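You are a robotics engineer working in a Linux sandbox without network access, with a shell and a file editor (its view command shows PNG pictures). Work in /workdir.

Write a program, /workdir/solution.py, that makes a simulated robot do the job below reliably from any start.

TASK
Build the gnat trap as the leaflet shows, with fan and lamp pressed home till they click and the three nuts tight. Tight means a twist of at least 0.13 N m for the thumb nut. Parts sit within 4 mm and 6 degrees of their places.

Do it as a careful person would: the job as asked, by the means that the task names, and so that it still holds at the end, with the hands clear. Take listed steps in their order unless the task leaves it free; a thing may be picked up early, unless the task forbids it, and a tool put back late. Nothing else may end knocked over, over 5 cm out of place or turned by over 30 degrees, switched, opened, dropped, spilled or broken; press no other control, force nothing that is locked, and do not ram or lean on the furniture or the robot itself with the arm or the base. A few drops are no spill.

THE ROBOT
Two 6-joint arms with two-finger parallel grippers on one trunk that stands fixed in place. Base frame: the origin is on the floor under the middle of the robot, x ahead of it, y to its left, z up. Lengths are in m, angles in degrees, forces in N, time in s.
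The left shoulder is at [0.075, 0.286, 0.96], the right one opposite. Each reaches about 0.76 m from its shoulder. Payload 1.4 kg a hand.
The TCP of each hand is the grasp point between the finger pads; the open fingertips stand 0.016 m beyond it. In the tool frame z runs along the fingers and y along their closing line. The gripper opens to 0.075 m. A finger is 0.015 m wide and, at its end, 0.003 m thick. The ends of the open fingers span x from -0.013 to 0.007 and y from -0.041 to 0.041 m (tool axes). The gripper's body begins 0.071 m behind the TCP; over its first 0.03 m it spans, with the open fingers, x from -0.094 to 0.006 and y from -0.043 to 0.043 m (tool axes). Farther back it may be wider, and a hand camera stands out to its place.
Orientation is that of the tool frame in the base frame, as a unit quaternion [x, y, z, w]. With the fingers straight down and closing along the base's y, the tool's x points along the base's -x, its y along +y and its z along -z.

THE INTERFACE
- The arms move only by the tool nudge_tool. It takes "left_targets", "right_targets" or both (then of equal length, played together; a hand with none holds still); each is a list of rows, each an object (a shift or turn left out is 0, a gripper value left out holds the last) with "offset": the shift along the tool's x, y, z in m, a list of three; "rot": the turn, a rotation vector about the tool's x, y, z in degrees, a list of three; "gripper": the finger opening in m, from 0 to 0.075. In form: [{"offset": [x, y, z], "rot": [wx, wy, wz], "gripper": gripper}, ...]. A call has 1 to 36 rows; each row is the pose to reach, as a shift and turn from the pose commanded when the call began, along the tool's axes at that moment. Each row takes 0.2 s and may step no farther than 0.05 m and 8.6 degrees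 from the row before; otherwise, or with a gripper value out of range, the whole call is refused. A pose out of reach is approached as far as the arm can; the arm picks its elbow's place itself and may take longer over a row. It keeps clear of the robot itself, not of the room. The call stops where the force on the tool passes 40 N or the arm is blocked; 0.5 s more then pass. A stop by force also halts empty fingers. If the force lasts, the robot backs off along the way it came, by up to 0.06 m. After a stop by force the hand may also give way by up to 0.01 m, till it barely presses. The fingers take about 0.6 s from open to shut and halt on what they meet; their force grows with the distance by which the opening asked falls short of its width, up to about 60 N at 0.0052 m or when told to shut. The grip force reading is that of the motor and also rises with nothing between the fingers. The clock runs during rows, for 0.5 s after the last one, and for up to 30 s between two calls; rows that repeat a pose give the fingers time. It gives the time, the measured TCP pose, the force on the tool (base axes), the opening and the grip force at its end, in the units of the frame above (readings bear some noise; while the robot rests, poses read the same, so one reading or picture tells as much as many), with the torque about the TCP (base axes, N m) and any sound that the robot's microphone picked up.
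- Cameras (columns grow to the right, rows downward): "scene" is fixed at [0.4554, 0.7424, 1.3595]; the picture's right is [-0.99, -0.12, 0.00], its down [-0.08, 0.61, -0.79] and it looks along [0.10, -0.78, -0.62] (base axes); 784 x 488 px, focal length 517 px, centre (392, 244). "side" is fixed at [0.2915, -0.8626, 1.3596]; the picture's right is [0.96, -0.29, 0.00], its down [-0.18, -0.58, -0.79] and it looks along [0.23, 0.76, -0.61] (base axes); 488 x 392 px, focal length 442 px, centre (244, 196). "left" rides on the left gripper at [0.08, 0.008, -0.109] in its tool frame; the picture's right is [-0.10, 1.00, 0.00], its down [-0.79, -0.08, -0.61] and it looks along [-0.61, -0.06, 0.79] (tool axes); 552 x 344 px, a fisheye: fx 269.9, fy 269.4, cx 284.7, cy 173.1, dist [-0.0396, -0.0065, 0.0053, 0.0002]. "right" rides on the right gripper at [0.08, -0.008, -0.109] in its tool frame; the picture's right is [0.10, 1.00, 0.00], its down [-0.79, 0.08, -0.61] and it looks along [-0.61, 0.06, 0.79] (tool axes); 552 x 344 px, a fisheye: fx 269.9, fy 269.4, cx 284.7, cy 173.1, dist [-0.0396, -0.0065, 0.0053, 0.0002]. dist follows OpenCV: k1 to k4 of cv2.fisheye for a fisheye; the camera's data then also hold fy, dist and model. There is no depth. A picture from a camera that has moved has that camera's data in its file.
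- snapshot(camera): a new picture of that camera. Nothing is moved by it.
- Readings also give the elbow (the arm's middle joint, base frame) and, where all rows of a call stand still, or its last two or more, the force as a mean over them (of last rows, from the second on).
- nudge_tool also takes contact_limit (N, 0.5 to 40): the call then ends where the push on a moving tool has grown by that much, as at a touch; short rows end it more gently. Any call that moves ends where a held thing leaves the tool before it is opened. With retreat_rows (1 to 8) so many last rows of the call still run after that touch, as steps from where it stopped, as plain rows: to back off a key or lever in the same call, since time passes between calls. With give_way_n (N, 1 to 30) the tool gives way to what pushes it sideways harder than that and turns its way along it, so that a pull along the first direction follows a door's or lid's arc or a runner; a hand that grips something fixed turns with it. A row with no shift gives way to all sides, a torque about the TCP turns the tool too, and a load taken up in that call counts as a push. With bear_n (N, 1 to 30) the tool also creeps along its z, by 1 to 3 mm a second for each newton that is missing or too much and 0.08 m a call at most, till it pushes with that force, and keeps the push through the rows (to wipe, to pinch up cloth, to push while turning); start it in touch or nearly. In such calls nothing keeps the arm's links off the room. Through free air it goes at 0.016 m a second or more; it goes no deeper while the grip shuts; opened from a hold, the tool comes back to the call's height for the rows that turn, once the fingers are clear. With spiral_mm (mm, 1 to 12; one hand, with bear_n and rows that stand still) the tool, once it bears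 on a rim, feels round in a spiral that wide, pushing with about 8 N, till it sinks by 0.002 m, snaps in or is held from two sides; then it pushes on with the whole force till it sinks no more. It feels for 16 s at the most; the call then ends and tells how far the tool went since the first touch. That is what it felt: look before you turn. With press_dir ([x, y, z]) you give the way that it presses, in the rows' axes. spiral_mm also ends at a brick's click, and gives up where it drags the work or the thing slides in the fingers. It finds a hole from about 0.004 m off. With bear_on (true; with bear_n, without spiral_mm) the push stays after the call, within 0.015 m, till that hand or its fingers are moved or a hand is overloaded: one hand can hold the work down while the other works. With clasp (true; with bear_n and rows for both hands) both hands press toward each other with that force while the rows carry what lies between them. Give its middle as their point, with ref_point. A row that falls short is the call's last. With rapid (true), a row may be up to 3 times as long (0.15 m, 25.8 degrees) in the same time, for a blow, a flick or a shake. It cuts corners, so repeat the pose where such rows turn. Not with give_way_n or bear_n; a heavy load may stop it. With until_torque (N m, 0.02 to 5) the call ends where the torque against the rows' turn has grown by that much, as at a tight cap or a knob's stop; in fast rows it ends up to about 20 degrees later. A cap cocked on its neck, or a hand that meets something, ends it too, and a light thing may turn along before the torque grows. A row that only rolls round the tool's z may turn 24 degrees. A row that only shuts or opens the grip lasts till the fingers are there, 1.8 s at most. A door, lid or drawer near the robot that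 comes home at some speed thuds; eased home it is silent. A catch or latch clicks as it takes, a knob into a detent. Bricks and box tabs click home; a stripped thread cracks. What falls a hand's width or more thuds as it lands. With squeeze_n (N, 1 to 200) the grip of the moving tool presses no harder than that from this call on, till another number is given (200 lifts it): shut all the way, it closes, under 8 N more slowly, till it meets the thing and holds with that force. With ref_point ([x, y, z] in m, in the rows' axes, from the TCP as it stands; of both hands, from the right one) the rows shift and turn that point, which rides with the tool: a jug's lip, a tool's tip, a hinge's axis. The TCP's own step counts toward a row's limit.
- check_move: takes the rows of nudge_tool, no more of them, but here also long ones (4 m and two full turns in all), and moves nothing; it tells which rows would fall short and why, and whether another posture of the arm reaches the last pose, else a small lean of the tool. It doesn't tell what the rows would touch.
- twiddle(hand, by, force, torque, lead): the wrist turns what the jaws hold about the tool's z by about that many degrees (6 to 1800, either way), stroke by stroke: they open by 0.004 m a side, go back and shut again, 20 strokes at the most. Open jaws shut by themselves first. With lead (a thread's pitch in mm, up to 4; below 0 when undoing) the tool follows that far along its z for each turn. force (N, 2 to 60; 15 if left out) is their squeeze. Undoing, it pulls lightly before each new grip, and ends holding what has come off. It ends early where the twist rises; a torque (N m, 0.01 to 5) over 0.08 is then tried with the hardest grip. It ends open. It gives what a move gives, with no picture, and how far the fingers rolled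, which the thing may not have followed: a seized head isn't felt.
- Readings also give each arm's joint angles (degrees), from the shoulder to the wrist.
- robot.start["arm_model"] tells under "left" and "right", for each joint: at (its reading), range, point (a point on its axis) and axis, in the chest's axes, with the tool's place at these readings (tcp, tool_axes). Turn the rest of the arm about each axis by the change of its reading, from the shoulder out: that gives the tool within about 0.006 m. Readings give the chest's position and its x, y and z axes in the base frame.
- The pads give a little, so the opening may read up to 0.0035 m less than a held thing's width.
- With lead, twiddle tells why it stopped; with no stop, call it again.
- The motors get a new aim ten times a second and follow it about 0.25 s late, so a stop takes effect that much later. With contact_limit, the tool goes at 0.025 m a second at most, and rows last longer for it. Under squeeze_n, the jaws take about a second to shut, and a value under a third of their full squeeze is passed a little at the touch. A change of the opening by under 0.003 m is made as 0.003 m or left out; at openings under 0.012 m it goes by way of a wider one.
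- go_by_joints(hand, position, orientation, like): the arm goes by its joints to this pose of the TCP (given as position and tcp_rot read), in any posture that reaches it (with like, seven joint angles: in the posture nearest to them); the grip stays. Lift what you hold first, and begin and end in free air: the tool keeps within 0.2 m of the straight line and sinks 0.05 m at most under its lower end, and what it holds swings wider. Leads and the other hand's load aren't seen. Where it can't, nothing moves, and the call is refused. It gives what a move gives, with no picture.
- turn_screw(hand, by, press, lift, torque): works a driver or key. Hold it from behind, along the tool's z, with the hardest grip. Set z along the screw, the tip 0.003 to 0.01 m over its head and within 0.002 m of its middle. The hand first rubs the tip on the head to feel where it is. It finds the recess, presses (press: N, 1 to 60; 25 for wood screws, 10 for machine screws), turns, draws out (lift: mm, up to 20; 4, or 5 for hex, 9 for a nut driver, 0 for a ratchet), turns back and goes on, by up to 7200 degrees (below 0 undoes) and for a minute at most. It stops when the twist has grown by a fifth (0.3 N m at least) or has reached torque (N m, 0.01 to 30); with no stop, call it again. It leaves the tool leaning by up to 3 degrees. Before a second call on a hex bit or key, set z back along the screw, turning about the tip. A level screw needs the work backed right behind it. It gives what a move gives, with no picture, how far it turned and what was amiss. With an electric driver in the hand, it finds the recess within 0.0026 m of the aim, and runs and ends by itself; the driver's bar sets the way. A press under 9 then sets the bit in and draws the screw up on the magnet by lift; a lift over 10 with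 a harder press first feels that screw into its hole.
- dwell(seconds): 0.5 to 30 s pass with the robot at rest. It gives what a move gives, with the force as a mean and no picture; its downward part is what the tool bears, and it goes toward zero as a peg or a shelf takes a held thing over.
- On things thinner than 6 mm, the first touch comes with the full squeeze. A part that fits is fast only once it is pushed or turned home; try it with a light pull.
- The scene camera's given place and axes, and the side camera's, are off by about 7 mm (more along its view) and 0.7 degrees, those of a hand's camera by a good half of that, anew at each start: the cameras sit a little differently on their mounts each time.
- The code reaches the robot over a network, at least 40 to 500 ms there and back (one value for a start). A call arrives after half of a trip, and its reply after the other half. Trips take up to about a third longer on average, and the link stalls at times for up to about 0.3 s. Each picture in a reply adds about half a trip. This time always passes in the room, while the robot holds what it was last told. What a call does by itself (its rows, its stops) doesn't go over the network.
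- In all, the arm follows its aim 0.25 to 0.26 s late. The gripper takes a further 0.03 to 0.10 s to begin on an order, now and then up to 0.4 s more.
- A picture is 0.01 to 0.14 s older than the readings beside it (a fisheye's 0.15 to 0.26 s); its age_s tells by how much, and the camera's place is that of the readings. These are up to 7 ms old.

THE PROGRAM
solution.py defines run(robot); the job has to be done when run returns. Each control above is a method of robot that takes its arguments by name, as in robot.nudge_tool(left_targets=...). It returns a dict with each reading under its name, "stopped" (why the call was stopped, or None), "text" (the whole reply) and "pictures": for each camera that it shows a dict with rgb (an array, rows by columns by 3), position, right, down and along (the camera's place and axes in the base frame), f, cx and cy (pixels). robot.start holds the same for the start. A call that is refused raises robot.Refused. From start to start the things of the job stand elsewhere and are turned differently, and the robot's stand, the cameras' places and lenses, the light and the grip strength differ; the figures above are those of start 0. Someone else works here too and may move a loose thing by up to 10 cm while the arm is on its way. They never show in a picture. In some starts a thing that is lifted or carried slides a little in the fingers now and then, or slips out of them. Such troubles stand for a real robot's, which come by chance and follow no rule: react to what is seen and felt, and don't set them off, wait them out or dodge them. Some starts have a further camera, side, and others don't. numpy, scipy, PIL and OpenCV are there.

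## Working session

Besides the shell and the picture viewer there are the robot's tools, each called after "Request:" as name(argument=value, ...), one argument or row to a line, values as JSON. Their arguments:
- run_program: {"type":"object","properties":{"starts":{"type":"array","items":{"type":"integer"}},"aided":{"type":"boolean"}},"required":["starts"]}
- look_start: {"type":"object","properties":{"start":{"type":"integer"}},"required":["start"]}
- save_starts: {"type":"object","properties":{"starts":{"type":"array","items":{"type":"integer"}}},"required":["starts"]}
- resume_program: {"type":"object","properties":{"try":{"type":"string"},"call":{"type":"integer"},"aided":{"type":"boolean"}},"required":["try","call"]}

Start 0 reads:
time: 0.0
left_position: [0.2659, 0.0656, 0.9893]
left_tcp_rot: [0.002, 1.0, -0.002, 0.003]
left_wrist_force: [0.3, -0.6, -0.3]
left_torque: [0.02, -0.02, -0.02]
left_finger_gap: 0.075
left_finger_force: 0.1
left_joint angles: [43.2, 15.2, 0.0, 85.1, 79.3, 90.1, 43.0]
left_elbow: [0.1249, 0.2391, 1.215]
right_position: [0.3021, -0.254, 0.9897]
right_tcp_rot: [-0.001, 1.0, 0.002, 0.0]
right_wrist_force: [-0.2, -0.3, -0.7]
right_torque: [0.03, -0.03, 0.0]
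right_finger_gap: 0.075
right_finger_force: 0.1
right_joint angles: [9.1, 3.8, 0.0, 98.4, 77.7, 89.8, 9.0]
right_elbow: [0.0973, -0.294, 1.2232]
chest position: [0.0002, -0.0001, 0.9599]
chest axes: [[1.0, -0.0004, 0.0], [0.0004, 1.0, 0.0], [0.0, 0.0, 1.0]]
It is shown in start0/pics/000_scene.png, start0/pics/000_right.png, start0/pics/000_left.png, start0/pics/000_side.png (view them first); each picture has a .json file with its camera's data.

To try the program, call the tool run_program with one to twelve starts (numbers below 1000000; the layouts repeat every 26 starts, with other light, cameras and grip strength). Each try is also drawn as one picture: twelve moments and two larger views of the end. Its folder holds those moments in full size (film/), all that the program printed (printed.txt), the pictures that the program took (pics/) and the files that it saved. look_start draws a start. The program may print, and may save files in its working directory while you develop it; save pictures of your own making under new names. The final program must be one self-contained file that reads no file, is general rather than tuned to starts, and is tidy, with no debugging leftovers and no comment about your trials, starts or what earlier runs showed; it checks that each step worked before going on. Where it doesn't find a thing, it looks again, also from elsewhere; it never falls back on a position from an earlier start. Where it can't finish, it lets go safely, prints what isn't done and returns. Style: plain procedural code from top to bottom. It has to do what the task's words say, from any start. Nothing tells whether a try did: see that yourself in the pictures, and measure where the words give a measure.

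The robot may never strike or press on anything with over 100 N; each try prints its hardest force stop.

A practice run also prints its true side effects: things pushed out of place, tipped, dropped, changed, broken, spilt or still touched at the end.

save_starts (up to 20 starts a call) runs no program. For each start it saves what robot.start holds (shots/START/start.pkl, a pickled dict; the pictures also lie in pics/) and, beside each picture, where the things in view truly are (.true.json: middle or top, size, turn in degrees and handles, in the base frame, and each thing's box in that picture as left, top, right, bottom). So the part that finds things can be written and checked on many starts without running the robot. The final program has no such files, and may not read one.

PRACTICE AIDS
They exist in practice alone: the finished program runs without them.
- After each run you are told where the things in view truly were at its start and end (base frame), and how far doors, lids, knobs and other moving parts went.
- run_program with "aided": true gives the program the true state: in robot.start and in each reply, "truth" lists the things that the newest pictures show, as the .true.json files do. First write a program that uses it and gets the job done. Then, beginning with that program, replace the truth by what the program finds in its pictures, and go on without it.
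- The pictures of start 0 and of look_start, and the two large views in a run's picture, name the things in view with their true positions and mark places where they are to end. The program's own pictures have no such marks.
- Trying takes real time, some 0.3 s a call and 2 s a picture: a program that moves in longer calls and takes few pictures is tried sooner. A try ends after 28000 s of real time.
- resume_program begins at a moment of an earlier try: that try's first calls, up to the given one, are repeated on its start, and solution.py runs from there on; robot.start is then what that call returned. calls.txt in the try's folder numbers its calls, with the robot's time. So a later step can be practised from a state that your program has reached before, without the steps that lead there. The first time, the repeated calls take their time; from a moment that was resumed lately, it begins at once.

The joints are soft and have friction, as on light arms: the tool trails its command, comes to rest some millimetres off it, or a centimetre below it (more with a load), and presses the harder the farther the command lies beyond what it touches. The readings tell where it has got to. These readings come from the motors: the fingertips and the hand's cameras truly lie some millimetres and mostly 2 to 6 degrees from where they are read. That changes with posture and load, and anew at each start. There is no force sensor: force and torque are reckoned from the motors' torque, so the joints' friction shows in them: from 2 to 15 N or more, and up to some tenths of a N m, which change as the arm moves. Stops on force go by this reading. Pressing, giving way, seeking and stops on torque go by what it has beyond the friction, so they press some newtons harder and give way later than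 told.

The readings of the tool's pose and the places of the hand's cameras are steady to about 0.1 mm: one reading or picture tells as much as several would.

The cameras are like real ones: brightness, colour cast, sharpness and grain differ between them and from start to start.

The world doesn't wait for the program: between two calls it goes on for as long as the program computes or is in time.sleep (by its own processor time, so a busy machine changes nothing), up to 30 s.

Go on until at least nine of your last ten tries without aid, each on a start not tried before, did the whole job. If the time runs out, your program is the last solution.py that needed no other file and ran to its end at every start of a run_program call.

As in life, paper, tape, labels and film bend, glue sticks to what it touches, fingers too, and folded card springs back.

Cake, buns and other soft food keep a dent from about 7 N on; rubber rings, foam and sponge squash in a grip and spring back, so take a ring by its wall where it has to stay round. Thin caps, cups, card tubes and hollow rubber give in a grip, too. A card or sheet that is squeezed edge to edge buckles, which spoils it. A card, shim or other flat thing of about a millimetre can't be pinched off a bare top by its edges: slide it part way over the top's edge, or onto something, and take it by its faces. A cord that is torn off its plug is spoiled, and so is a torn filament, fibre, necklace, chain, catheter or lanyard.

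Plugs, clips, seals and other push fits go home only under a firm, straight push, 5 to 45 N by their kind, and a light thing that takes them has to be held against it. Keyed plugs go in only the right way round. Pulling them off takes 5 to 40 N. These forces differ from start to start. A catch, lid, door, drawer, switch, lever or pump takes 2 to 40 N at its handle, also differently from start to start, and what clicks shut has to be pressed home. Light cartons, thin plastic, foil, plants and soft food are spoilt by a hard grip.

```bash
cd /workdir; ls -laR . | head -50; cat start0/pics/*.json; nproc; free -g; python3 -c "import cv2,scipy,numpy;print(cv2.__version__,scipy.__version__,numpy.__version__)"
```

```text
.:
total 16
drwxr-xr-x  4 agent agent 4096 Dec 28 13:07 .
drwxr-xr-x 22 root  root  4096 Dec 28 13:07 ..
drwxr-xr-x  2 agent agent 4096 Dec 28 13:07 pics
drwxr-xr-x  3 agent agent 4096 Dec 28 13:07 start0

./pics:
total 8
drwxr-xr-x 2 agent agent 4096 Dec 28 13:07 .
drwxr-xr-x 4 agent agent 4096 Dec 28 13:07 ..

./start0:
total 12
drwxr-xr-x 3 agent agent 4096 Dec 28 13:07 .
drwxr-xr-x 4 agent agent 4096 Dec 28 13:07 ..
drwxr-xr-x 2 agent agent 4096 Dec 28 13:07 pics

./start0/pics:
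total 1596
drwxr-xr-x 2 agent agent   4096 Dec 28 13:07 .
drwxr-xr-x 3 agent agent   4096 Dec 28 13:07 ..
-rw-r--r-- 1 agent agent    277 Jan  1  1970 000_left.json
-rw-r--r-- 1 agent agent 315497 Jan  1  1970 000_left.png
-rw-r--r-- 1 agent agent    274 Jan  1  1970 000_right.json
-rw-r--r-- 1 agent agent 307327 Jan  1  1970 000_right.png
-rw-r--r-- 1 agent agent    197 Jan  1  1970 000_scene.json
-rw-r--r-- 1 agent agent 611406 Jan  1  1970 000_scene.png
-rw-r--r-- 1 agent agent    199 Jan  1  1970 000_side.json
-rw-r--r-- 1 agent agent 364435 Jan  1  1970 000_side.png
{"position": [0.1861, 0.0742, 1.0975], "right": [0.1025, 0.9947, -0.0048], "down": [0.7825, -0.0776, 0.6178], "along": [0.6141, -0.0672, -0.7863], "f": 269.9, "cx": 284.7, "cy": 173.1, "fy": 269.4, "dist": [-0.0396, -0.0065, 0.0053, 0.0002], "model": "fisheye", "age_s": 0.223}{"position": [0.2228, -0.262, 1.099], "right": [-0.0977, 0.9952, 0.0018], "down": [0.7865, 0.0761, 0.6129], "along": [0.6098, 0.0612, -0.7902], "f": 269.9, "cx": 284.7, "cy": 173.1, "fy": 269.4, "dist": [-0.0396, -0.0065, 0.0053, 0.0002], "model": "fisheye", "age_s": 0.237}{"position": [0.4554, 0.7424, 1.3595], "right": [-0.9922, -0.125, 0.0], "down": [-0.0772, 0.6129, -0.7864], "along": [0.0983, -0.7802, -0.6177], "f": 517.1, "cx": 392.0, "cy": 244.0, "age_s": 0.05}{"position": [0.2915, -0.8626, 1.3596], "right": [0.9558, -0.2939, 0.0], "down": [-0.1788, -0.5814, -0.7937], "along": [0.2333, 0.7587, -0.6083], "f": 441.5, "cx": 244.0, "cy": 196.0, "age_s": 0.038}2
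               total        used        free      shared  buff/cache   available
Mem:               3           0           3           0           0           3
Swap:              0           0           0
4.12.0 1.16.1 2.3.5
```

View /workdir/start0/pics/000_scene.png

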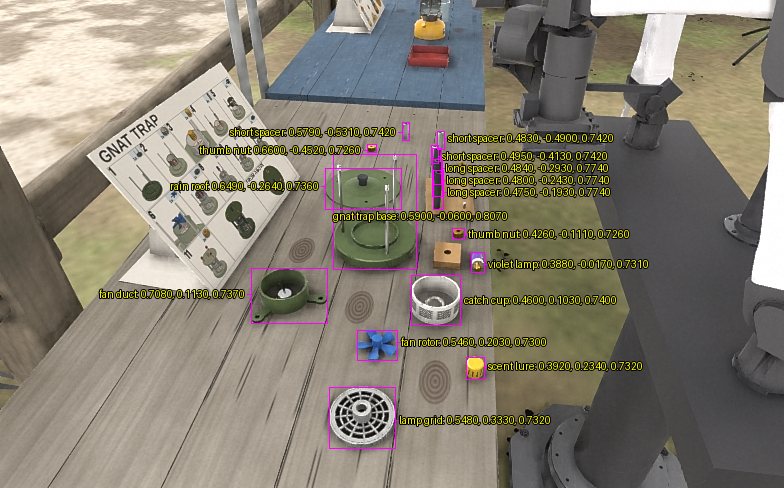

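View /workdir/start0/pics/000_right.png

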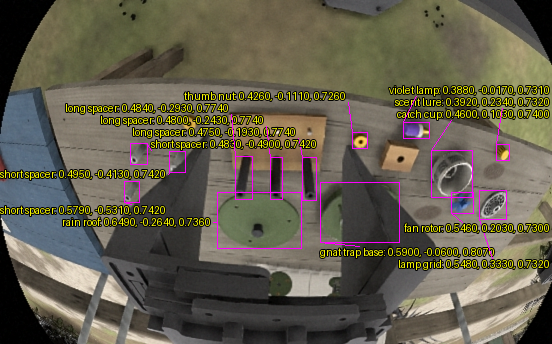

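View /workdir/start0/pics/000_left.png

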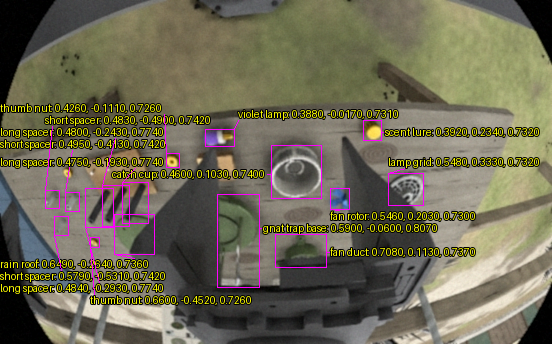

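View /workdir/start0/pics/000_side.png

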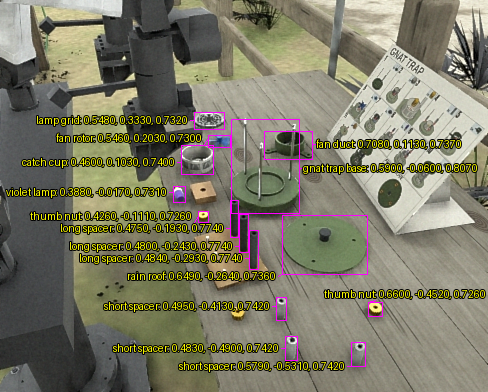

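Request:
save_starts(
  starts=[0,1,2,3,4,5,6,7,8,9,10,11,12],
)

```text
shots/0: start.pkl, pics/000_scene.true.json, pics/000_right.true.json, pics/000_left.true.json, pics/000_side.true.json
shots/1: start.pkl, pics/000_scene.true.json, pics/000_right.true.json, pics/000_left.true.json, pics/000_side.true.json
shots/2: start.pkl, pics/000_scene.true.json, pics/000_right.true.json, pics/000_left.true.json, pics/000_side.true.json
shots/3: start.pkl, pics/000_scene.true.json, pics/000_right.true.json, pics/000_left.true.json, pics/000_side.true.json
shots/4: start.pkl, pics/000_scene.true.json, pics/000_right.true.json, pics/000_left.true.json, pics/000_side.true.json
shots/5: start.pkl, pics/000_scene.true.json, pics/000_right.true.json, pics/000_left.true.json, pics/000_side.true.json
shots/6: start.pkl, pics/000_scene.true.json, pics/000_right.true.json, pics/000_left.true.json, pics/000_side.true.json
shots/7: start.pkl, pics/000_scene.true.json, pics/000_right.true.json, pics/000_left.true.json, pics/000_side.true.json
shots/8: start.pkl, pics/000_scene.true.json, pics/000_right.true.json, pics/000_left.true.json, pics/000_side.true.json
shots/9: start.pkl, pics/000_scene.true.json, pics/000_right.true.json, pics/000_left.true.json, pics/000_side.true.json
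shots/10: start.pkl, pics/000_scene.true.json, pics/000_right.true.json, pics/000_left.true.json, pics/000_side.true.json
shots/11: start.pkl, pics/000_scene.true.json, pics/000_right.true.json, pics/000_left.true.json, pics/000_side.true.json
shots/12: start.pkl, pics/000_scene.true.json, pics/000_right.true.json, pics/000_left.true.json, pics/000_side.true.json
```

```bash
cd /workdir; ls -R shots/0 shots/1; cat shots/0/pics/000_scene.true.json; python3 -c "
import pickle
s=pickle.load(open('shots/0/start.pkl','rb'))
for k,v in s.items():
    if k=='pictures':
        for c,p in v.items(): print(c,{a:(b if a!='rgb' else b.shape) for a,b in p.items()})
    else: print(k,':',v)
"
```

```text
shots/0:
pics
start.pkl

shots/0/pics:
000_left.json
000_left.png
000_left.true.json
000_right.json
000_right.png
000_right.true.json
000_scene.json
000_scene.png
000_scene.true.json
000_side.json
000_side.png
000_side.true.json

shots/1:
pics
start.pkl

shots/1/pics:
000_left.json
000_left.png
000_left.true.json
000_right.json
000_right.png
000_right.true.json
000_scene.json
000_scene.png
000_scene.true.json
000_side.json
000_side.png
000_side.true.json
{"time_s": 0.0, "things": [{"name": "gnat trap base", "centre": [0.59, -0.06, 0.807], "size": [0.164, 0.164, 0.175], "yaw": -90.0, "tilt": 0, "foot_top_z": [0.72, 0.895], "box": [333, 154, 416, 269]}, {"name": "catch cup", "centre": [0.46, 0.103, 0.74], "size": [0.082, 0.082, 0.04], "yaw": 2.0, "tilt": 0, "foot_top_z": [0.72, 0.76], "box": [411, 275, 460, 325]}, {"name": "scent lure", "centre": [0.392, 0.234, 0.732], "size": [0.025, 0.025, 0.024], "yaw": -13.0, "tilt": 0, "foot_top_z": [0.72, 0.744], "box": [466, 357, 484, 379]}, {"name": "fan duct", "centre": [0.708, 0.113, 0.737], "size": [0.131, 0.117, 0.034], "yaw": 91.0, "tilt":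 0, "foot_top_z": [0.72, 0.754], "box": [251, 268, 327, 323]}, {"name": "lamp grid", "centre": [0.548, 0.333, 0.732], "size": [0.092, 0.09, 0.024], "yaw": -15.0, "tilt": 0, "foot_top_z": [0.72, 0.744], "box": [329, 387, 395, 448]}, {"name": "rain roof", "centre": [0.649, -0.264, 0.736], "size": [0.176, 0.176, 0.033], "yaw": -104.0, "tilt": 0, "foot_top_z": [0.72, 0.753], "box": [325, 168, 401, 209]}, {"name": "short spacer", "centre": [0.495, -0.413, 0.742], "size": [0.016, 0.016, 0.044], "yaw": 0.0, "tilt": 0, "foot_top_z": [0.72, 0.764], "box": [431, 145, 438, 163]}, {"name": "long spacer", "centre": [0.475, -0.193, 0.774], "size": [0.016, 0.016, 0.088], "yaw": -85.0, "tilt": 0, "foot_top_z": [0.73, 0.818], "box": [433, 170, 443, 209]}, {"name": "short spacer", "centre": [0.579, -0.531, 0.742], "size": [0.016, 0.016, 0.044], "yaw": -17.0, "tilt": 0, "foot_top_z": [0.72, 0.764], "box": [402, 122, 409, 140]}, {"name": "long spacer", "centre": [0.48, -0.243, 0.774], "size": [0.016, 0.016, 0.088], "yaw": -85.0, "tilt": 0, "foot_top_z": [0.73, 0.818], "box": [432, 159, 442, 196]}, {"name": "short spacer", "centre": [0.483, -0.49, 0.742], "size": [0.016, 0.016, 0.044], "yaw": 88.0, "tilt": 0, "foot_top_z": [0.72, 0.764], "box": [437, 131, 444, 149]}, {"name": "long spacer", "centre": [0.484, -0.293, 0.774], "size": [0.016, 0.016, 0.088], "yaw": -85.0, "tilt": 0, "foot_top_z": [0.73, 0.818], "box": [432, 148, 441, 184]}, {"name": "fan rotor", "centre": [0.546, 0.203, 0.73], "size": [0.062, 0.064, 0.02], "yaw": 84.0, "tilt": 0, "foot_top_z": [0.72, 0.74], "box": [357, 330, 397, 360]}, {"name": "violet lamp", "centre": [0.388, -0.017, 0.731], "size": [0.022, 0.022, 0.047], "yaw": -166.0, "tilt": 92, "foot_top_z": [0.718, 0.744], "box": [471, 252, 484, 272]}, {"name": "thumb nut",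 "centre": [0.426, -0.111, 0.726], "size": [0.022, 0.022, 0.012], "yaw": -22.0, "tilt": 0, "foot_top_z": [0.72, 0.732], "box": [452, 228, 464, 239]}, {"name": "thumb nut", "centre": [0.66, -0.452, 0.726], "size": [0.022, 0.022, 0.012], "yaw": 13.0, "tilt": 0, "foot_top_z": [0.72, 0.732], "box": [367, 144, 376, 152]}]}stopped : None
text : time: 0.0
left_position: [0.2659, 0.0656, 0.9893]
left_tcp_rot: [0.002, 1.0, -0.002, 0.003]
left_wrist_force: [0.3, -0.6, -0.3]
left_torque: [0.02, -0.02, -0.02]
left_finger_gap: 0.075
left_finger_force: 0.1
left_joint angles: [43.2, 15.2, 0.0, 85.1, 79.3, 90.1, 43.0]
left_elbow: [0.1249, 0.2391, 1.215]
right_position: [0.3021, -0.254, 0.9897]
right_tcp_rot: [-0.001, 1.0, 0.002, 0.0]
right_wrist_force: [-0.2, -0.3, -0.7]
right_torque: [0.03, -0.03, 0.0]
right_finger_gap: 0.075
right_finger_force: 0.1
right_joint angles: [9.1, 3.8, 0.0, 98.4, 77.7, 89.8, 9.0]
right_elbow: [0.0973, -0.294, 1.2232]
chest position: [0.0002, -0.0001, 0.9599]
chest axes: [[1.0, -0.0004, 0.0], [0.0004, 1.0, 0.0], [0.0, 0.0, 1.0]]
time : 0.0
left_position : [0.2659, 0.0656, 0.9893]
left_tcp_rot : [0.002, 1.0, -0.002, 0.003]
left_wrist_force : [0.3, -0.6, -0.3]
left_torque : [0.02, -0.02, -0.02]
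left_finger_gap : 0.075
left_finger_force : 0.1
left_joint angles : [43.2, 15.2, 0.0, 85.1, 79.3, 90.1, 43.0]
left_elbow : [0.1249, 0.2391, 1.215]
right_position : [0.3021, -0.254, 0.9897]
right_tcp_rot : [-0.001, 1.0, 0.002, 0.0]
right_wrist_force : [-0.2, -0.3, -0.7]
right_torque : [0.03, -0.03, 0.0]
right_finger_gap : 0.075
right_finger_force : 0.1
right_joint angles : [9.1, 3.8, 0.0, 98.4, 77.7, 89.8, 9.0]
right_elbow : [0.0973, -0.294, 1.2232]
chest position : [0.0002, -0.0001, 0.9599]
chest axes : [[1.0, -0.0004, 0.0], [0.0004, 1.0, 0.0], [0.0, 0.0, 1.0]]
scene {'position': array([0.4554, 0.7424, 1.3595]), 'right': array([-0.9922, -0.125 ,  0.    ]), 'down': array([-0.0772,  0.6129, -0.7864]), 'along': array([ 0.0983, -0.7802, -0.6177]), 'f': 517.1, 'cx': 392.0, 'cy': 244.0, 'age_s': 0.05, 'rgb': (488, 784, 3)}
right {'position': array([ 0.2228, -0.262 ,  1.099 ]), 'right': array([-0.0977,  0.9952,  0.0018]), 'down': array([0.7865, 0.0761, 0.6129]), 'along': array([ 0.6098,  0.0612, -0.7902]), 'f': 269.9, 'cx': 284.7, 'cy': 173.1, 'fy': 269.4, 'dist': array([-0.0396, -0.0065,  0.0053,  0.0002]), 'model': 'fisheye', 'age_s': 0.237, 'rgb': (344, 552, 3)}
left {'position': array([0.1861, 0.0742, 1.0975]), 'right': array([ 0.1025,  0.9947, -0.0048]), 'down': array([ 0.7825, -0.0776,  0.6178]), 'along': array([ 0.6141, -0.0672, -0.7863]), 'f': 269.9, 'cx': 284.7, 'cy': 173.1, 'fy': 269.4, 'dist': array([-0.0396, -0.0065,  0.0053,  0.0002]), 'model': 'fisheye', 'age_s': 0.223, 'rgb': (344, 552, 3)}
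side {'position': array([ 0.2915, -0.8626,  1.3596]), 'right': array([ 0.9558, -0.2939,  0.    ]), 'down': array([-0.1788, -0.5814, -0.7937]), 'along': array([ 0.2333,  0.7587, -0.6083]), 'f': 441.5, 'cx': 244.0, 'cy': 196.0, 'age_s': 0.038, 'rgb': (392, 488, 3)}
arm_model : {'left': {'at': [43.19, 15.19, 0.0, 85.13, 79.26, 90.05, 42.97], 'range': [[-148.0, 173.0], [-88.0, 118.0], [0.0, 0.0], [2.0, 175.0], [-88.0, 88.0], [2.0, 178.0], [-118.0, 118.0]], 'point': [[0.06, 0.3, -0.0409], [0.0746, 0.2863, 0.0], [0.0746, 0.2863, 0.0], [0.125, 0.2389, 0.2548], [0.3086, 0.0666, 0.2699], [0.3378, 0.0392, 0.1962], [0.3092, 0.0661, 0.1606]], 'axis': [[0.0, 0.0, -1.0], [0.6845, 0.7291, 0.0], [0.0, 0.0, 0.0], [0.6845, 0.7291, 0.0], [0.6845, 0.7291, 0.0], [0.729, -0.6844, 0.0074], [-0.006, 0.0044, 1.0]], 'slides': [False, False, False, False, False, False, False], 'tcp': [0.266, 0.0657, 0.0294], 'tool_axes': [[-1.0, 0.0038, -0.006], [0.0038, 1.0, -0.0043], [0.006, -0.0044, -1.0]]}, 'right': {'at': [9.05, 3.84, 0.0, 98.4, 77.72, 89.83, 8.97], 'range': [[-148.0, 173.0], [-88.0, 118.0], [0.0, 0.0], [2.0, 175.0], [-88.0, 88.0], [2.0, 178.0], [-118.0, 118.0]], 'point': [[0.06, -0.3, -0.0409], [0.0797, -0.2968, 0.0], [0.0797, -0.2968, 0.0], [0.0972, -0.294, 0.2634], [0.3462, -0.2544, 0.2701], [0.3853, -0.2482, 0.1961], [0.3463, -0.2543, 0.1608]], 'axis': [[0.0, 0.0, 1.0], [-0.1573, 0.9875, 0.0], [0.0, 0.0, 0.0], [-0.1573, 0.9875, 0.0], [-0.1573, 0.9875, 0.0], [-0.9875, -0.1573, -0.0007], [0.0002, 0.003, -1.0]], 'slides': [False, False, False, False, False, False, False], 'tcp': [0.3023, -0.2539, 0.0298], 'tool_axes': [[-1.0, -0.0014, -0.0002], [-0.0014, 1.0, 0.003], [0.0002, 0.003, -1.0]]}}
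```

Request:
save_starts(
  starts=[13,14,15,16,17,18,19,20,21,22,23,24,25],
)

```text
shots/13: start.pkl, pics/000_scene.true.json, pics/000_right.true.json, pics/000_left.true.json, pics/000_side.true.json
shots/14: start.pkl, pics/000_scene.true.json, pics/000_right.true.json, pics/000_left.true.json, pics/000_side.true.json
shots/15: start.pkl, pics/000_scene.true.json, pics/000_right.true.json, pics/000_left.true.json, pics/000_side.true.json
shots/16: start.pkl, pics/000_scene.true.json, pics/000_right.true.json, pics/000_left.true.json, pics/000_side.true.json
shots/17: start.pkl, pics/000_scene.true.json, pics/000_right.true.json, pics/000_left.true.json, pics/000_side.true.json
shots/18: start.pkl, pics/000_scene.true.json, pics/000_right.true.json, pics/000_left.true.json, pics/000_side.true.json
shots/19: start.pkl, pics/000_scene.true.json, pics/000_right.true.json, pics/000_left.true.json, pics/000_side.true.json
shots/20: start.pkl, pics/000_scene.true.json, pics/000_right.true.json, pics/000_left.true.json, pics/000_side.true.json
shots/21: start.pkl, pics/000_scene.true.json, pics/000_right.true.json, pics/000_left.true.json, pics/000_side.true.json
shots/22: start.pkl, pics/000_scene.true.json, pics/000_right.true.json, pics/000_left.true.json, pics/000_side.true.json
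shots/23: start.pkl, pics/000_scene.true.json, pics/000_right.true.json, pics/000_left.true.json, pics/000_side.true.json
shots/24: start.pkl, pics/000_scene.true.json, pics/000_right.true.json, pics/000_left.true.json, pics/000_side.true.json
shots/25: start.pkl, pics/000_scene.true.json, pics/000_right.true.json, pics/000_left.true.json, pics/000_side.true.json
```

```bash
cd /workdir; mkdir -p tmp; cat > tmp/sheet.py <<'E'
import pickle,cv2,numpy as np,json
for k in range(0,26,6):
    ims=[]
    for i in range(k,min(26,k+6)):
        s=pickle.load(open(f'shots/{i}/start.pkl','rb'))
        im=s['scene']['rgb'][:,:,::-1].copy()
        cv2.putText(im,str(i),(5,25),0,1,(0,0,255),2)
        ims.append(im)
        print(i,[ (c,s[c]['rgb'].shape[:2],s[c]['position'],s[c]['f']) for c in ('scene','side') if c in s], s['left']['f'],s['left']['rgb'].shape, s['left_position'],s['right_position'],s['chest position'])
    while len(ims)<6: ims.append(ims[0]*0)
    cv2.imwrite(f'tmp/sheet{k}.png',np.vstack([np.hstack(ims[j:j+2]) for j in (0,2,4)]))
E
python3 tmp/sheet.py
```

```text
Traceback (most recent call last):
  File "/workdir/tmp/sheet.py", line 6, in <module>
    im=s['scene']['rgb'][:,:,::-1].copy()
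       ~^^^^^^^^^
KeyError: 'scene'
```

View /workdir/tmp/sheet0.png

```text
The path /workdir/tmp/sheet0.png does not exist. Please provide a valid path.
```

```bash
cd /workdir; cat > tmp/sheet.py <<'E'
import pickle,cv2,numpy as np,json
for k in range(0,26,6):
    ims=[]
    for i in range(k,min(26,k+6)):
        S=pickle.load(open(f'shots/{i}/start.pkl','rb'));s=S['pictures']
        im=s['scene']['rgb'][:,:,::-1].copy()
        cv2.putText(im,str(i),(5,25),0,1,(0,0,255),2)
        ims.append(cv2.resize(im,(784,488)))
        print(i,[ (c,s[c]['rgb'].shape[:2],s[c]['position'],s[c]['f']) for c in ('scene','side') if c in s], s['left']['f'],s['left']['rgb'].shape, S['left_position'],S['right_position'],S['chest position'])
    while len(ims)<6: ims.append(ims[0]*0)
    cv2.imwrite(f'tmp/sheet{k}.png',np.vstack([np.hstack(ims[j:j+2]) for j in (0,2,4)]))
E
python3 tmp/sheet.py
```

```text
0 [('scene', (488, 784), array([0.4554, 0.7424, 1.3595]), 517.1), ('side', (392, 488), array([ 0.2915, -0.8626,  1.3596]), 441.5)] 269.9 (344, 552, 3) [0.2659, 0.0656, 0.9893] [0.3021, -0.254, 0.9897] [0.0002, -0.0001, 0.9599]
1 [('scene', (488, 784), array([ 1.2588, -0.0676,  1.6385]), 644.2), ('side', (392, 488), array([0.2464, 0.7361, 1.638 ]), 465.6)] 269.9 (344, 552, 3) [0.2908, 0.164, 0.9922] [0.3345, -0.5162, 0.9463] [-0.0001, 0.0001, 0.96]
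2 [('scene', (488, 784), array([-0.2451, -0.98  ,  1.6956]), 670.4), ('side', (392, 488), array([ 1.2891, -0.806 ,  1.6957]), 538.5)] 269.9 (344, 552, 3) [0.2727, 0.0269, 0.9469] [0.3048, -0.2508, 1.0172] [0.0, -0.0, 0.96]
3 [('scene', (488, 784), array([0.3451, 0.4309, 1.743 ]), 515.0), ('side', (392, 488), array([ 1.043 , -0.1036,  1.7435]), 422.9)] 269.9 (344, 552, 3) [0.2735, 0.0065, 0.9471] [0.3067, -0.2494, 0.947] [-0.0, -0.0001, 0.9601]
4 [('scene', (488, 784), array([ 0.2877, -0.7836,  1.4609]), 540.8), ('side', (392, 488), array([0.3145, 0.7765, 1.461 ]), 418.5)] 269.9 (344, 552, 3) [0.2641, 0.0713, 1.011] [0.3356, -0.2083, 0.9757] [-0.0, -0.0002, 0.9601]
5 [('scene', (488, 784), array([0.3923, 0.8019, 1.4596]), 510.3), ('side', (392, 488), array([ 0.5405, -0.7771,  1.46  ]), 423.3)] 269.9 (344, 552, 3) [0.3118, 0.1196, 0.9462] [0.2576, -0.4659, 1.0144] [0.0, 0.0002, 0.9599]
6 [('scene', (488, 784), array([ 0.2315, -0.971 ,  1.4452]), 535.1), ('side', (392, 488), array([ 1.224 , -0.3545,  1.4458]), 446.8)] 269.9 (344, 552, 3) [0.2729, 0.0039, 0.9718] [0.257, -0.2991, 0.9891] [-0.0001, -0.0001, 0.96]
7 [('scene', (488, 784), array([ 0.896 , -0.8702,  1.77  ]), 670.4), ('side', (392, 488), array([0.0513, 0.8039, 1.092 ]), 538.5)] 269.9 (344, 552, 3) [0.2632, 0.0712, 0.9854] [0.3403, -0.2005, 0.946] [-0.0, -0.0, 0.9599]
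8 [('scene', (488, 784), array([1.3748, 0.123 , 1.8324]), 670.4), ('side', (392, 488), array([ 0.3305, -0.9551,  1.4202]), 393.3)] 269.9 (344, 552, 3) [0.3066, 0.3845, 0.9868] [0.3813, -0.3518, 0.946] [-0.0001, -0.0002, 0.96]
9 [('scene', (488, 784), array([ 0.8375, -0.6672,  1.4683]), 480.8), ('side', (392, 488), array([0.1003, 0.3109, 2.118 ]), 519.9)] 269.9 (344, 552, 3) [0.2694, 0.0431, 0.9677] [0.3862, -0.2988, 0.9461] [0.0001, 0.0, 0.9602]
10 [('scene', (488, 784), array([0.9937, 0.1287, 1.6612]), 587.1), ('side', (392, 488), array([-0.1765,  0.5891,  1.8885]), 538.5)] 269.9 (344, 552, 3) [0.2679, 0.0576, 0.9758] [0.3009, -0.5543, 0.9471] [0.0, 0.0002, 0.9601]
11 [('scene', (488, 784), array([ 0.3204, -0.7068,  1.6674]), 489.9), ('side', (392, 488), array([ 1.0651, -0.4845,  1.6678]), 448.3)] 269.9 (344, 552, 3) [0.2762, 0.4374, 0.9693] [0.2418, -0.4828, 0.9829] [-0.0, 0.0002, 0.96]
12 [('scene', (488, 784), array([ 0.4152, -0.7806,  1.5315]), 418.6), ('side', (392, 488), array([-0.1051, -1.2357,  2.0149]), 538.5)] 269.9 (344, 552, 3) [0.3155, 0.1108, 0.9462] [0.2977, -0.151, 1.0022] [-0.0002, 0.0, 0.9601]
13 [('scene', (488, 784), array([0.989 , 0.0043, 1.6627]), 621.4), ('side', (392, 488), array([-0.0137,  0.5353,  1.9403]), 538.5)] 269.9 (344, 552, 3) [0.2706, 0.0356, 0.9976] [0.3884, -0.2997, 0.9461] [-0.0001, -0.0, 0.96]
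14 [('scene', (488, 784), array([ 0.238 , -0.6478,  1.6751]), 522.6), ('side', (392, 488), array([ 1.2016, -0.0901,  1.5838]), 459.4)] 269.9 (344, 552, 3) [0.3624, 0.1595, 0.947] [0.2498, -0.476, 0.9722] [-0.0, -0.0001, 0.9599]
15 [('scene', (488, 784), array([1.2278, 0.1108, 1.4418]), 609.7), ('side', (392, 488), array([ 0.1907, -1.1186,  1.6335]), 538.5)] 269.9 (344, 552, 3) [0.3835, 0.4323, 0.947] [0.2914, -0.2668, 1.0249] [-0.0001, -0.0001, 0.9599]
16 [('scene', (488, 784), array([0.2612, 0.6747, 1.536 ]), 670.4), ('side', (392, 488), array([ 1.2909, -0.1334,  1.536 ]), 417.6)] 269.9 (344, 552, 3) [0.2689, 0.0479, 0.9463] [0.3269, -0.3146, 0.9458] [0.0, -0.0001, 0.96]
17 [('scene', (488, 784), array([ 1.2329, -0.1977,  1.5353]), 631.6), ('side', (392, 488), array([-0.2154,  0.954 ,  2.1315]), 538.5)] 269.9 (344, 552, 3) [0.3195, 0.1011, 0.946] [0.297, -0.5612, 0.9464] [-0.0, 0.0, 0.96]
18 [('scene', (488, 784), array([ 0.5543, -0.5423,  1.6815]), 500.2), ('side', (392, 488), array([-0.8008, -1.3776,  1.9782]), 538.5)] 269.9 (344, 552, 3) [0.3154, 0.2366, 0.9463] [0.29, -0.4203, 0.9758] [-0.0002, 0.0, 0.96]
19 [('scene', (488, 784), array([ 0.3938, -0.8441,  1.4968]), 470.3), ('side', (392, 488), array([1.0647, 0.1868, 1.6319]), 448.2)] 269.9 (344, 552, 3) [0.2705, 0.0441, 0.9462] [0.2879, -0.1672, 1.0166] [-0.0, 0.0, 0.96]
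20 [('scene', (488, 784), array([ 0.3869, -0.7663,  1.6647]), 433.0), ('side', (392, 488), array([0.1302, 0.3113, 1.6648]), 469.5)] 269.9 (344, 552, 3) [0.2735, 0.0043, 0.9462] [0.1857, -0.5263, 1.0102] [0.0003, 0.0001, 0.96]
21 [('scene', (488, 784), array([ 0.8818, -0.6427,  1.5473]), 521.6), ('side', (392, 488), array([0.2046, 0.208 , 1.8513]), 463.3)] 269.9 (344, 552, 3) [0.2723, 0.0308, 0.9461] [0.3261, -0.285, 0.9699] [0.0, -0.0, 0.96]
22 [('scene', (488, 784), array([ 0.7843, -0.7444,  1.5047]), 529.0), ('side', (392, 488), array([ 0.125 , -1.041 ,  1.7235]), 538.5)] 269.9 (344, 552, 3) [0.3242, 0.0836, 0.9462] [0.2825, -0.178, 1.0001] [0.0, -0.0, 0.96]
23 [('scene', (488, 784), array([0.0434, 0.3896, 1.6911]), 670.4), ('side', (392, 488), array([ 0.2134, -0.7796,  1.9687]), 531.9)] 269.9 (344, 552, 3) [0.3656, 0.4672, 0.9454] [0.2253, -0.499, 0.9809] [-0.0001, -0.0001, 0.96]
24 [('scene', (488, 784), array([ 1.0068, -0.207 ,  1.6765]), 572.3), ('side', (392, 488), array([0.1458, 0.0827, 1.8417]), 491.2)] 269.9 (344, 552, 3) [0.2704, 0.0419, 0.9462] [0.3845, -0.2657, 0.9464] [0.0001, 0.0, 0.9601]
25 [('scene', (488, 784), array([ 1.208 , -0.3817,  1.5717]), 634.5), ('side', (392, 488), array([-0.3006,  0.7768,  1.5891]), 538.5)] 269.9 (344, 552, 3) [0.2725, 0.0274, 0.9469] [0.2713, -0.5779, 0.9478] [-0.0, 0.0, 0.96]
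```

View /workdir/tmp/sheet0.png

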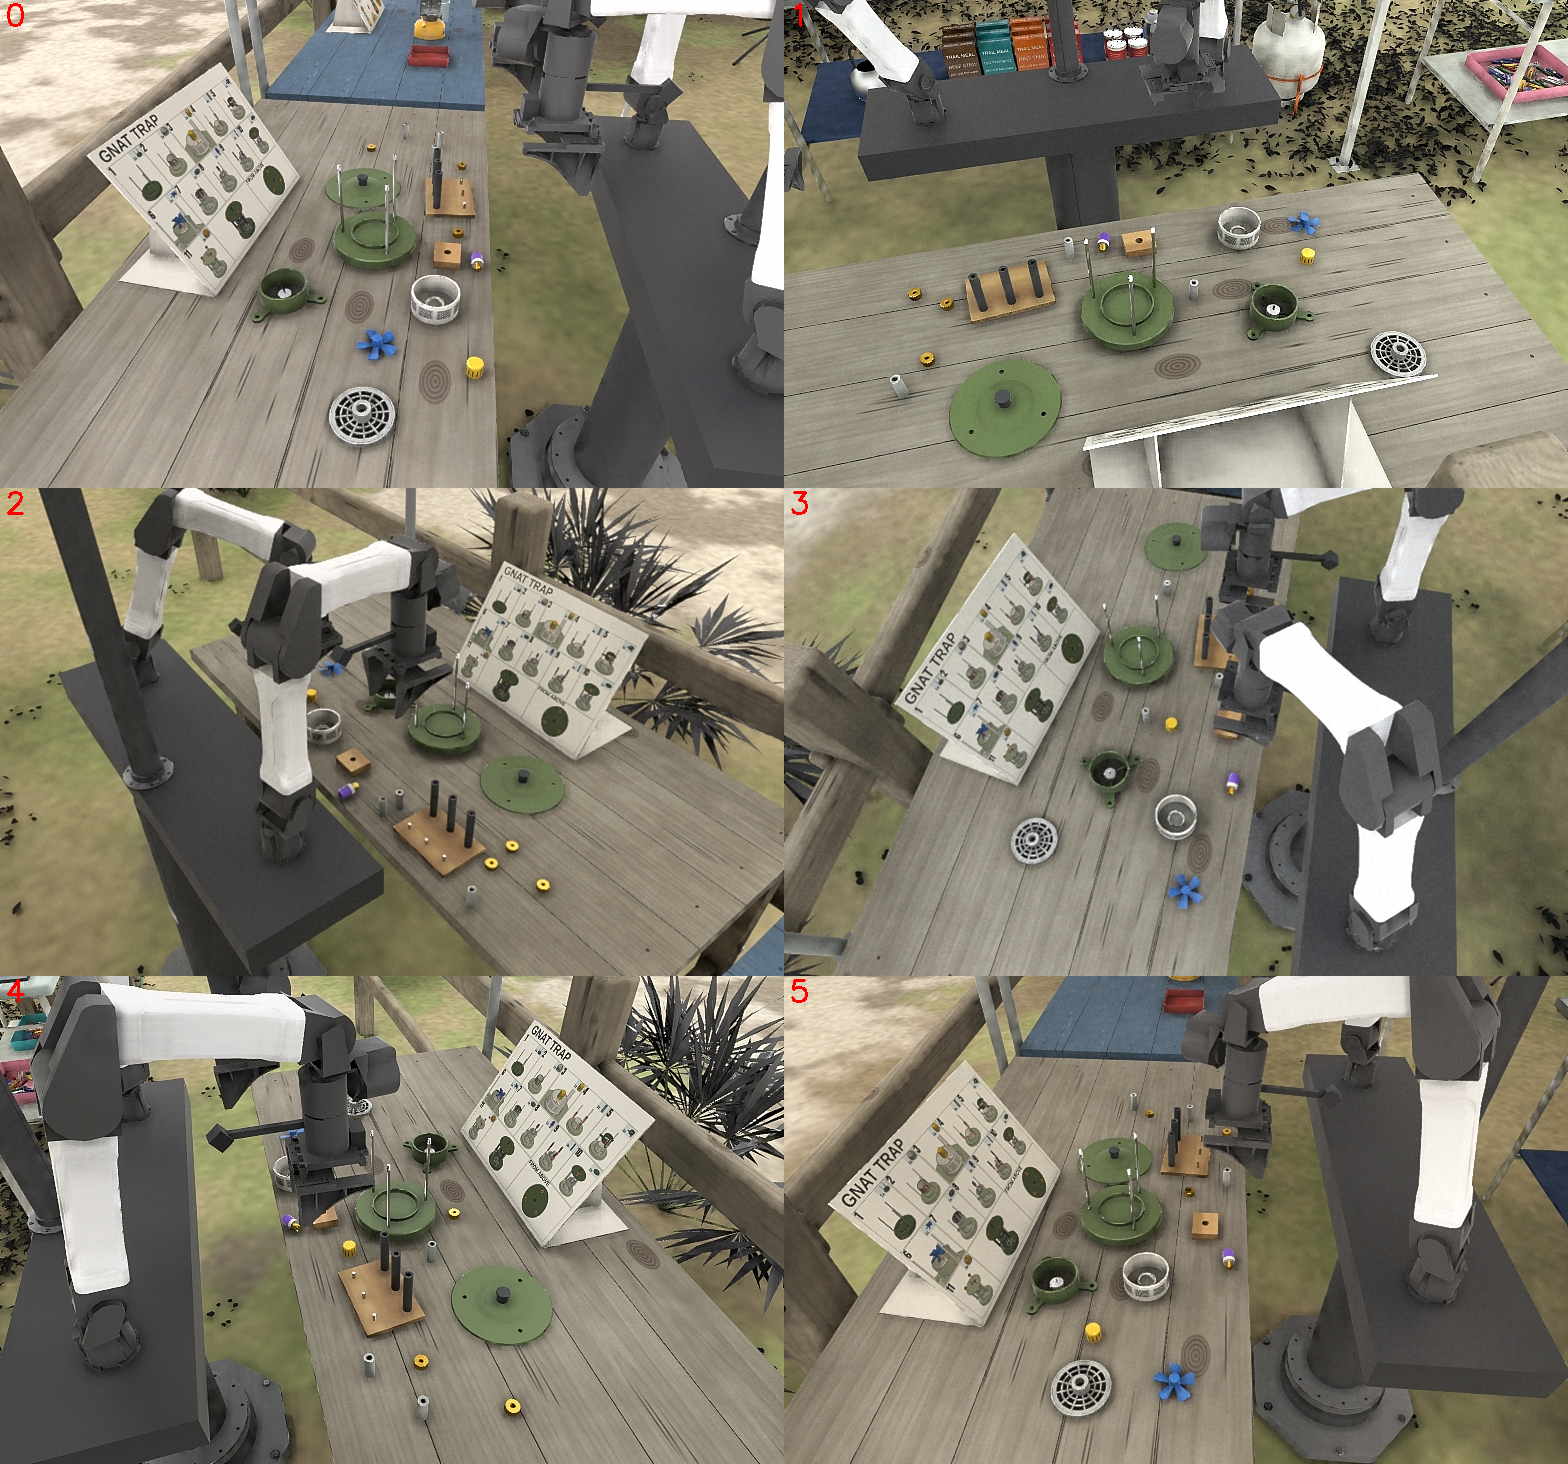

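```bash
cd /workdir; cat > tmp/truth.py <<'E'
import json,glob,collections,numpy as np
T=collections.defaultdict(list)
for i in range(26):
    seen={}
    for f in glob.glob(f'shots/{i}/pics/*.true.json'):
        for t in json.load(open(f))['things']:
            seen[(t['name'],tuple(t['centre']))]=t
    for k,t in seen.items(): T[t['name']].append((i,t))
for n,l in T.items():
    c=np.array([t['centre'] for i,t in l])
    print(n,len(l),c.min(0),c.max(0),set(tuple(t['size']) for i,t in l), set(t['tilt'] for i,t in l), set(k for i,t in l for k in t))
for n in ['gnat trap base','violet lamp','fan duct','rain roof','scent lure']:
    print(n)
    for i,t in T[n]: print('  ',i,t['centre'],t['yaw'],t['tilt'], end=';')
    print()
E
python3 tmp/truth.py
```

```text
gnat trap base 26 [ 0.484 -0.214  0.807] [0.637 0.095 0.807] {(0.164, 0.164, 0.175)} {0} {'size', 'centre', 'foot_top_z', 'yaw', 'tilt', 'name', 'box'}
catch cup 26 [ 0.349 -0.004  0.74 ] [0.526 0.406 0.74 ] {(0.082, 0.082, 0.04)} {0} {'size', 'centre', 'foot_top_z', 'yaw', 'tilt', 'name', 'box'}
scent lure 26 [ 0.27  -0.108  0.732] [0.601 0.468 0.732] {(0.025, 0.025, 0.024)} {0} {'size', 'centre', 'foot_top_z', 'yaw', 'tilt', 'name', 'box'}
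fan duct 26 [0.5   0.028 0.737] [0.708 0.343 0.737] {(0.131, 0.117, 0.034)} {0} {'size', 'centre', 'foot_top_z', 'yaw', 'tilt', 'name', 'box'}
lamp grid 26 [0.33  0.213 0.732] [0.788 0.498 0.732] {(0.092, 0.09, 0.024)} {0} {'size', 'centre', 'foot_top_z', 'yaw', 'tilt', 'name', 'box'}
rain roof 26 [ 0.528 -0.578  0.736] [ 0.703 -0.143  0.736] {(0.176, 0.176, 0.033)} {0} {'size', 'centre', 'foot_top_z', 'yaw', 'tilt', 'name', 'box'}
short spacer 78 [ 0.273 -0.604  0.727] [0.737 0.22  0.752] {(0.016, 0.016, 0.044)} {0, 90} {'size', 'centre', 'foot_top_z', 'yaw', 'tilt', 'name', 'box'}
long spacer 78 [ 0.36  -0.433  0.774] [ 0.489 -0.041  0.774] {(0.016, 0.016, 0.088)} {0} {'size', 'centre', 'foot_top_z', 'yaw', 'tilt', 'name', 'box'}
fan rotor 26 [0.309 0.112 0.73 ] [0.546 0.447 0.73 ] {(0.062, 0.064, 0.02)} {0} {'size', 'centre', 'foot_top_z', 'yaw', 'tilt', 'name', 'box'}
violet lamp 26 [ 0.271 -0.304  0.731] [0.766 0.206 0.731] {(0.022, 0.022, 0.047)} {92} {'size', 'centre', 'foot_top_z', 'yaw', 'tilt', 'name', 'box'}
thumb nut 52 [ 0.287 -0.626  0.726] [ 0.734 -0.036  0.726] {(0.022, 0.022, 0.012)} {0} {'size', 'centre', 'foot_top_z', 'yaw', 'tilt', 'name', 'box'}
gnat trap base
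   0 [0.59, -0.06, 0.807] -90.0 0;   1 [0.553, 0.017, 0.807] -90.0 0;   2 [0.572, -0.115, 0.807] 179.0 0;   3 [0.58, -0.214, 0.807] -95.0 0;   4 [0.54, -0.01, 0.807] -90.0 0;   5 [0.567, 0.05, 0.807] -88.0 0;   6 [0.522, -0.168, 0.807] -169.0 0;   7 [0.492, -0.059, 0.807] -90.0 0;   8 [0.5, -0.157, 0.807] -88.0 0;   9 [0.531, -0.089, 0.807] -97.0 0;   10 [0.588, 0.008, 0.807] 178.0 0;   11 [0.579, -0.06, 0.807] -83.0 0;   12 [0.49, -0.06, 0.807] -90.0 0;   13 [0.496, -0.105, 0.807] -87.0 0;   14 [0.637, -0.047, 0.807] 105.0 0;   15 [0.484, -0.114, 0.807] -88.0 0;   16 [0.57, -0.061, 0.807] -91.0 0;   17 [0.535, -0.008, 0.807] -89.0 0;   18 [0.578, 0.095, 0.807] -92.0 0;   19 [0.49, -0.06, 0.807] -90.0 0;   20 [0.543, -0.168, 0.807] -90.0 0;   21 [0.497, -0.057, 0.807] -93.0 0;   22 [0.502, -0.102, 0.807] -94.0 0;   23 [0.567, -0.052, 0.807] -90.0 0;   24 [0.502, -0.101, 0.807] -89.0 0;   25 [0.557, -0.021, 0.807] 96.0 0;
violet lamp
   0 [0.388, -0.017, 0.731] -166.0 92;   1 [0.377, 0.002, 0.731] 83.0 92;   2 [0.289, -0.144, 0.731] -98.0 92;   3 [0.311, 0.054, 0.731] -174.0 92;   4 [0.331, 0.013, 0.731] -160.0 92;   5 [0.348, 0.156, 0.731] -166.0 92;   6 [0.271, 0.145, 0.731] -128.0 92;   7 [0.298, -0.038, 0.731] 143.0 92;   8 [0.305, 0.075, 0.731] -136.0 92;   9 [0.391, -0.158, 0.731] 160.0 92;   10 [0.3, -0.105, 0.731] 141.0 92;   11 [0.441, 0.047, 0.731] -137.0 92;   12 [0.354, -0.123, 0.731] 146.0 92;   13 [0.523, -0.304, 0.731] -169.0 92;   14 [0.459, -0.068, 0.731] -168.0 92;   15 [0.441, 0.206, 0.731] -126.0 92;   16 [0.4, 0.031, 0.731] -140.0 92;   17 [0.374, -0.118, 0.731] -176.0 92;   18 [0.766, 0.126, 0.731] -129.0 92;   19 [0.312, -0.107, 0.731] -122.0 92;   20 [0.417, -0.232, 0.731] -72.0 92;   21 [0.33, -0.096, 0.731] -139.0 92;   22 [0.298, -0.003, 0.731]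 105.0 92;   23 [0.321, -0.016, 0.731] 152.0 92;   24 [0.326, 0.004, 0.731] 151.0 92;   25 [0.336, 0.107, 0.731] 120.0 92;
fan duct
   0 [0.708, 0.113, 0.737] 91.0 0;   1 [0.621, 0.258, 0.737] -142.0 0;   2 [0.535, 0.064, 0.737] 89.0 0;   3 [0.584, 0.08, 0.737] -106.0 0;   4 [0.667, 0.179, 0.737] 36.0 0;   5 [0.642, 0.233, 0.737] 91.0 0;   6 [0.525, 0.066, 0.737] -168.0 0;   7 [0.544, 0.183, 0.737] 81.0 0;   8 [0.65, 0.038, 0.737] -72.0 0;   9 [0.538, 0.135, 0.737] -60.0 0;   10 [0.5, 0.343, 0.737] -172.0 0;   11 [0.654, 0.141, 0.737] 148.0 0;   12 [0.553, 0.16, 0.737] 96.0 0;   13 [0.524, 0.082, 0.737] 24.0 0;   14 [0.595, 0.141, 0.737] 94.0 0;   15 [0.596, 0.097, 0.737] 175.0 0;   16 [0.659, 0.119, 0.737] -8.0 0;   17 [0.62, 0.193, 0.737] -138.0 0;   18 [0.684, 0.301, 0.737] 33.0 0;   19 [0.576, 0.112, 0.737] -85.0 0;   20 [0.658, 0.028, 0.737] 138.0 0;   21 [0.579, 0.184, 0.737] -14.0 0;   22 [0.553, 0.119, 0.737] -62.0 0;   23 [0.66, 0.138, 0.737] -115.0 0;   24 [0.585, 0.092, 0.737] 96.0 0;   25 [0.505, 0.149, 0.737] -4.0 0;
rain roof
   0 [0.649, -0.264, 0.736] -104.0 0;   1 [0.691, -0.205, 0.736] 93.0 0;   2 [0.591, -0.341, 0.736] 109.0 0;   3 [0.569, -0.578, 0.736] 146.0 0;   4 [0.648, -0.283, 0.736] -177.0 0;   5 [0.613, -0.143, 0.736] 179.0 0;   6 [0.547, -0.408, 0.736] -85.0 0;   7 [0.644, -0.338, 0.736] 152.0 0;   8 [0.545, -0.364, 0.736] 176.0 0;   9 [0.591, -0.309, 0.736] 80.0 0;   10 [0.528, -0.332, 0.736] -106.0 0;   11 [0.698, -0.285, 0.736] 154.0 0;   12 [0.587, -0.303, 0.736] -176.0 0;   13 [0.635, -0.443, 0.736] -6.0 0;   14 [0.619, -0.288, 0.736] -93.0 0;   15 [0.61, -0.334, 0.736] -2.0 0;   16 [0.632, -0.267, 0.736] -105.0 0;   17 [0.653, -0.231, 0.736] 109.0 0;   18 [0.703, -0.195, 0.736] 5.0 0;   19 [0.545, -0.275, 0.736] -110.0 0;   20 [0.644, -0.407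, 0.736] 127.0 0;   21 [0.566, -0.287, 0.736] -91.0 0;   22 [0.624, -0.34, 0.736] 0.0 0;   23 [0.639, -0.257, 0.736] -6.0 0;   24 [0.533, -0.339, 0.736] -91.0 0;   25 [0.582, -0.312, 0.736] -6.0 0;
scent lure
   0 [0.392, 0.234, 0.732] -13.0 0;   1 [0.505, 0.377, 0.732] 17.0 0;   2 [0.401, 0.177, 0.732] 25.0 0;   3 [0.466, -0.054, 0.732] 179.0 0;   4 [0.423, -0.091, 0.732] 71.0 0;   5 [0.571, 0.335, 0.732] 37.0 0;   6 [0.347, -0.07, 0.732] -178.0 0;   7 [0.342, -0.108, 0.732] -46.0 0;   8 [0.467, 0.144, 0.732] -120.0 0;   9 [0.364, 0.158, 0.732] -176.0 0;   10 [0.552, 0.142, 0.732] 67.0 0;   11 [0.394, 0.131, 0.732] 4.0 0;   12 [0.38, 0.272, 0.732] -117.0 0;   13 [0.394, 0.03, 0.732] -178.0 0;   14 [0.362, 0.218, 0.732] -27.0 0;   15 [0.455, 0.154, 0.732] -18.0 0;   16 [0.601, 0.225, 0.732] 7.0 0;   17 [0.402, 0.251, 0.732] 174.0 0;   18 [0.429, 0.468, 0.732] -64.0 0;   19 [0.27, 0.012, 0.732] 149.0 0;   20 [0.459, 0.111, 0.732] -62.0 0;   21 [0.401, 0.275, 0.732] -155.0 0;   22 [0.427, 0.132, 0.732] -148.0 0;   23 [0.577, 0.259, 0.732] -38.0 0;   24 [0.324, 0.072, 0.732] -106.0 0;   25 [0.371, 0.159, 0.732] 137.0 0;
```

Request:
look_start(
  start=7,
)

```text
time: 0.0
left_position: [0.2632, 0.0712, 0.9854]
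left_tcp_rot: [0.002, 1.0, -0.003, -0.001]
left_wrist_force: [0.3, -0.1, 0.6]
left_torque: [0.0, 0.02, -0.01]
left_finger_gap: 0.075
left_finger_force: 0.1
left_joint angles: [42.6, 14.0, 0.0, 87.6, 78.2, 89.6, 42.4]
left_elbow: [0.1219, 0.2431, 1.216]
right_position: [0.3403, -0.2005, 0.946]
right_tcp_rot: [0.0, 1.0, 0.003, 0.001]
right_wrist_force: [-0.9, 0.0, 0.3]
right_torque: [-0.02, -0.01, 0.02]
right_finger_gap: 0.075
right_finger_force: 0.0
right_joint angles: [16.9, 14.9, 0.0, 95.3, 69.5, 89.8, 16.9]
right_elbow: [0.144, -0.274, 1.2149]
chest position: [-0.0, -0.0, 0.9599]
chest axes: [[1.0, -0.0004, 0.0], [0.0004, 1.0, 0.0], [0.0, 0.0, 1.0]]
pictures: runs/003_start7/pics/000_scene.png, runs/003_start7/pics/000_right.png, runs/003_start7/pics/000_left.png, runs/003_start7/pics/000_side.png
```

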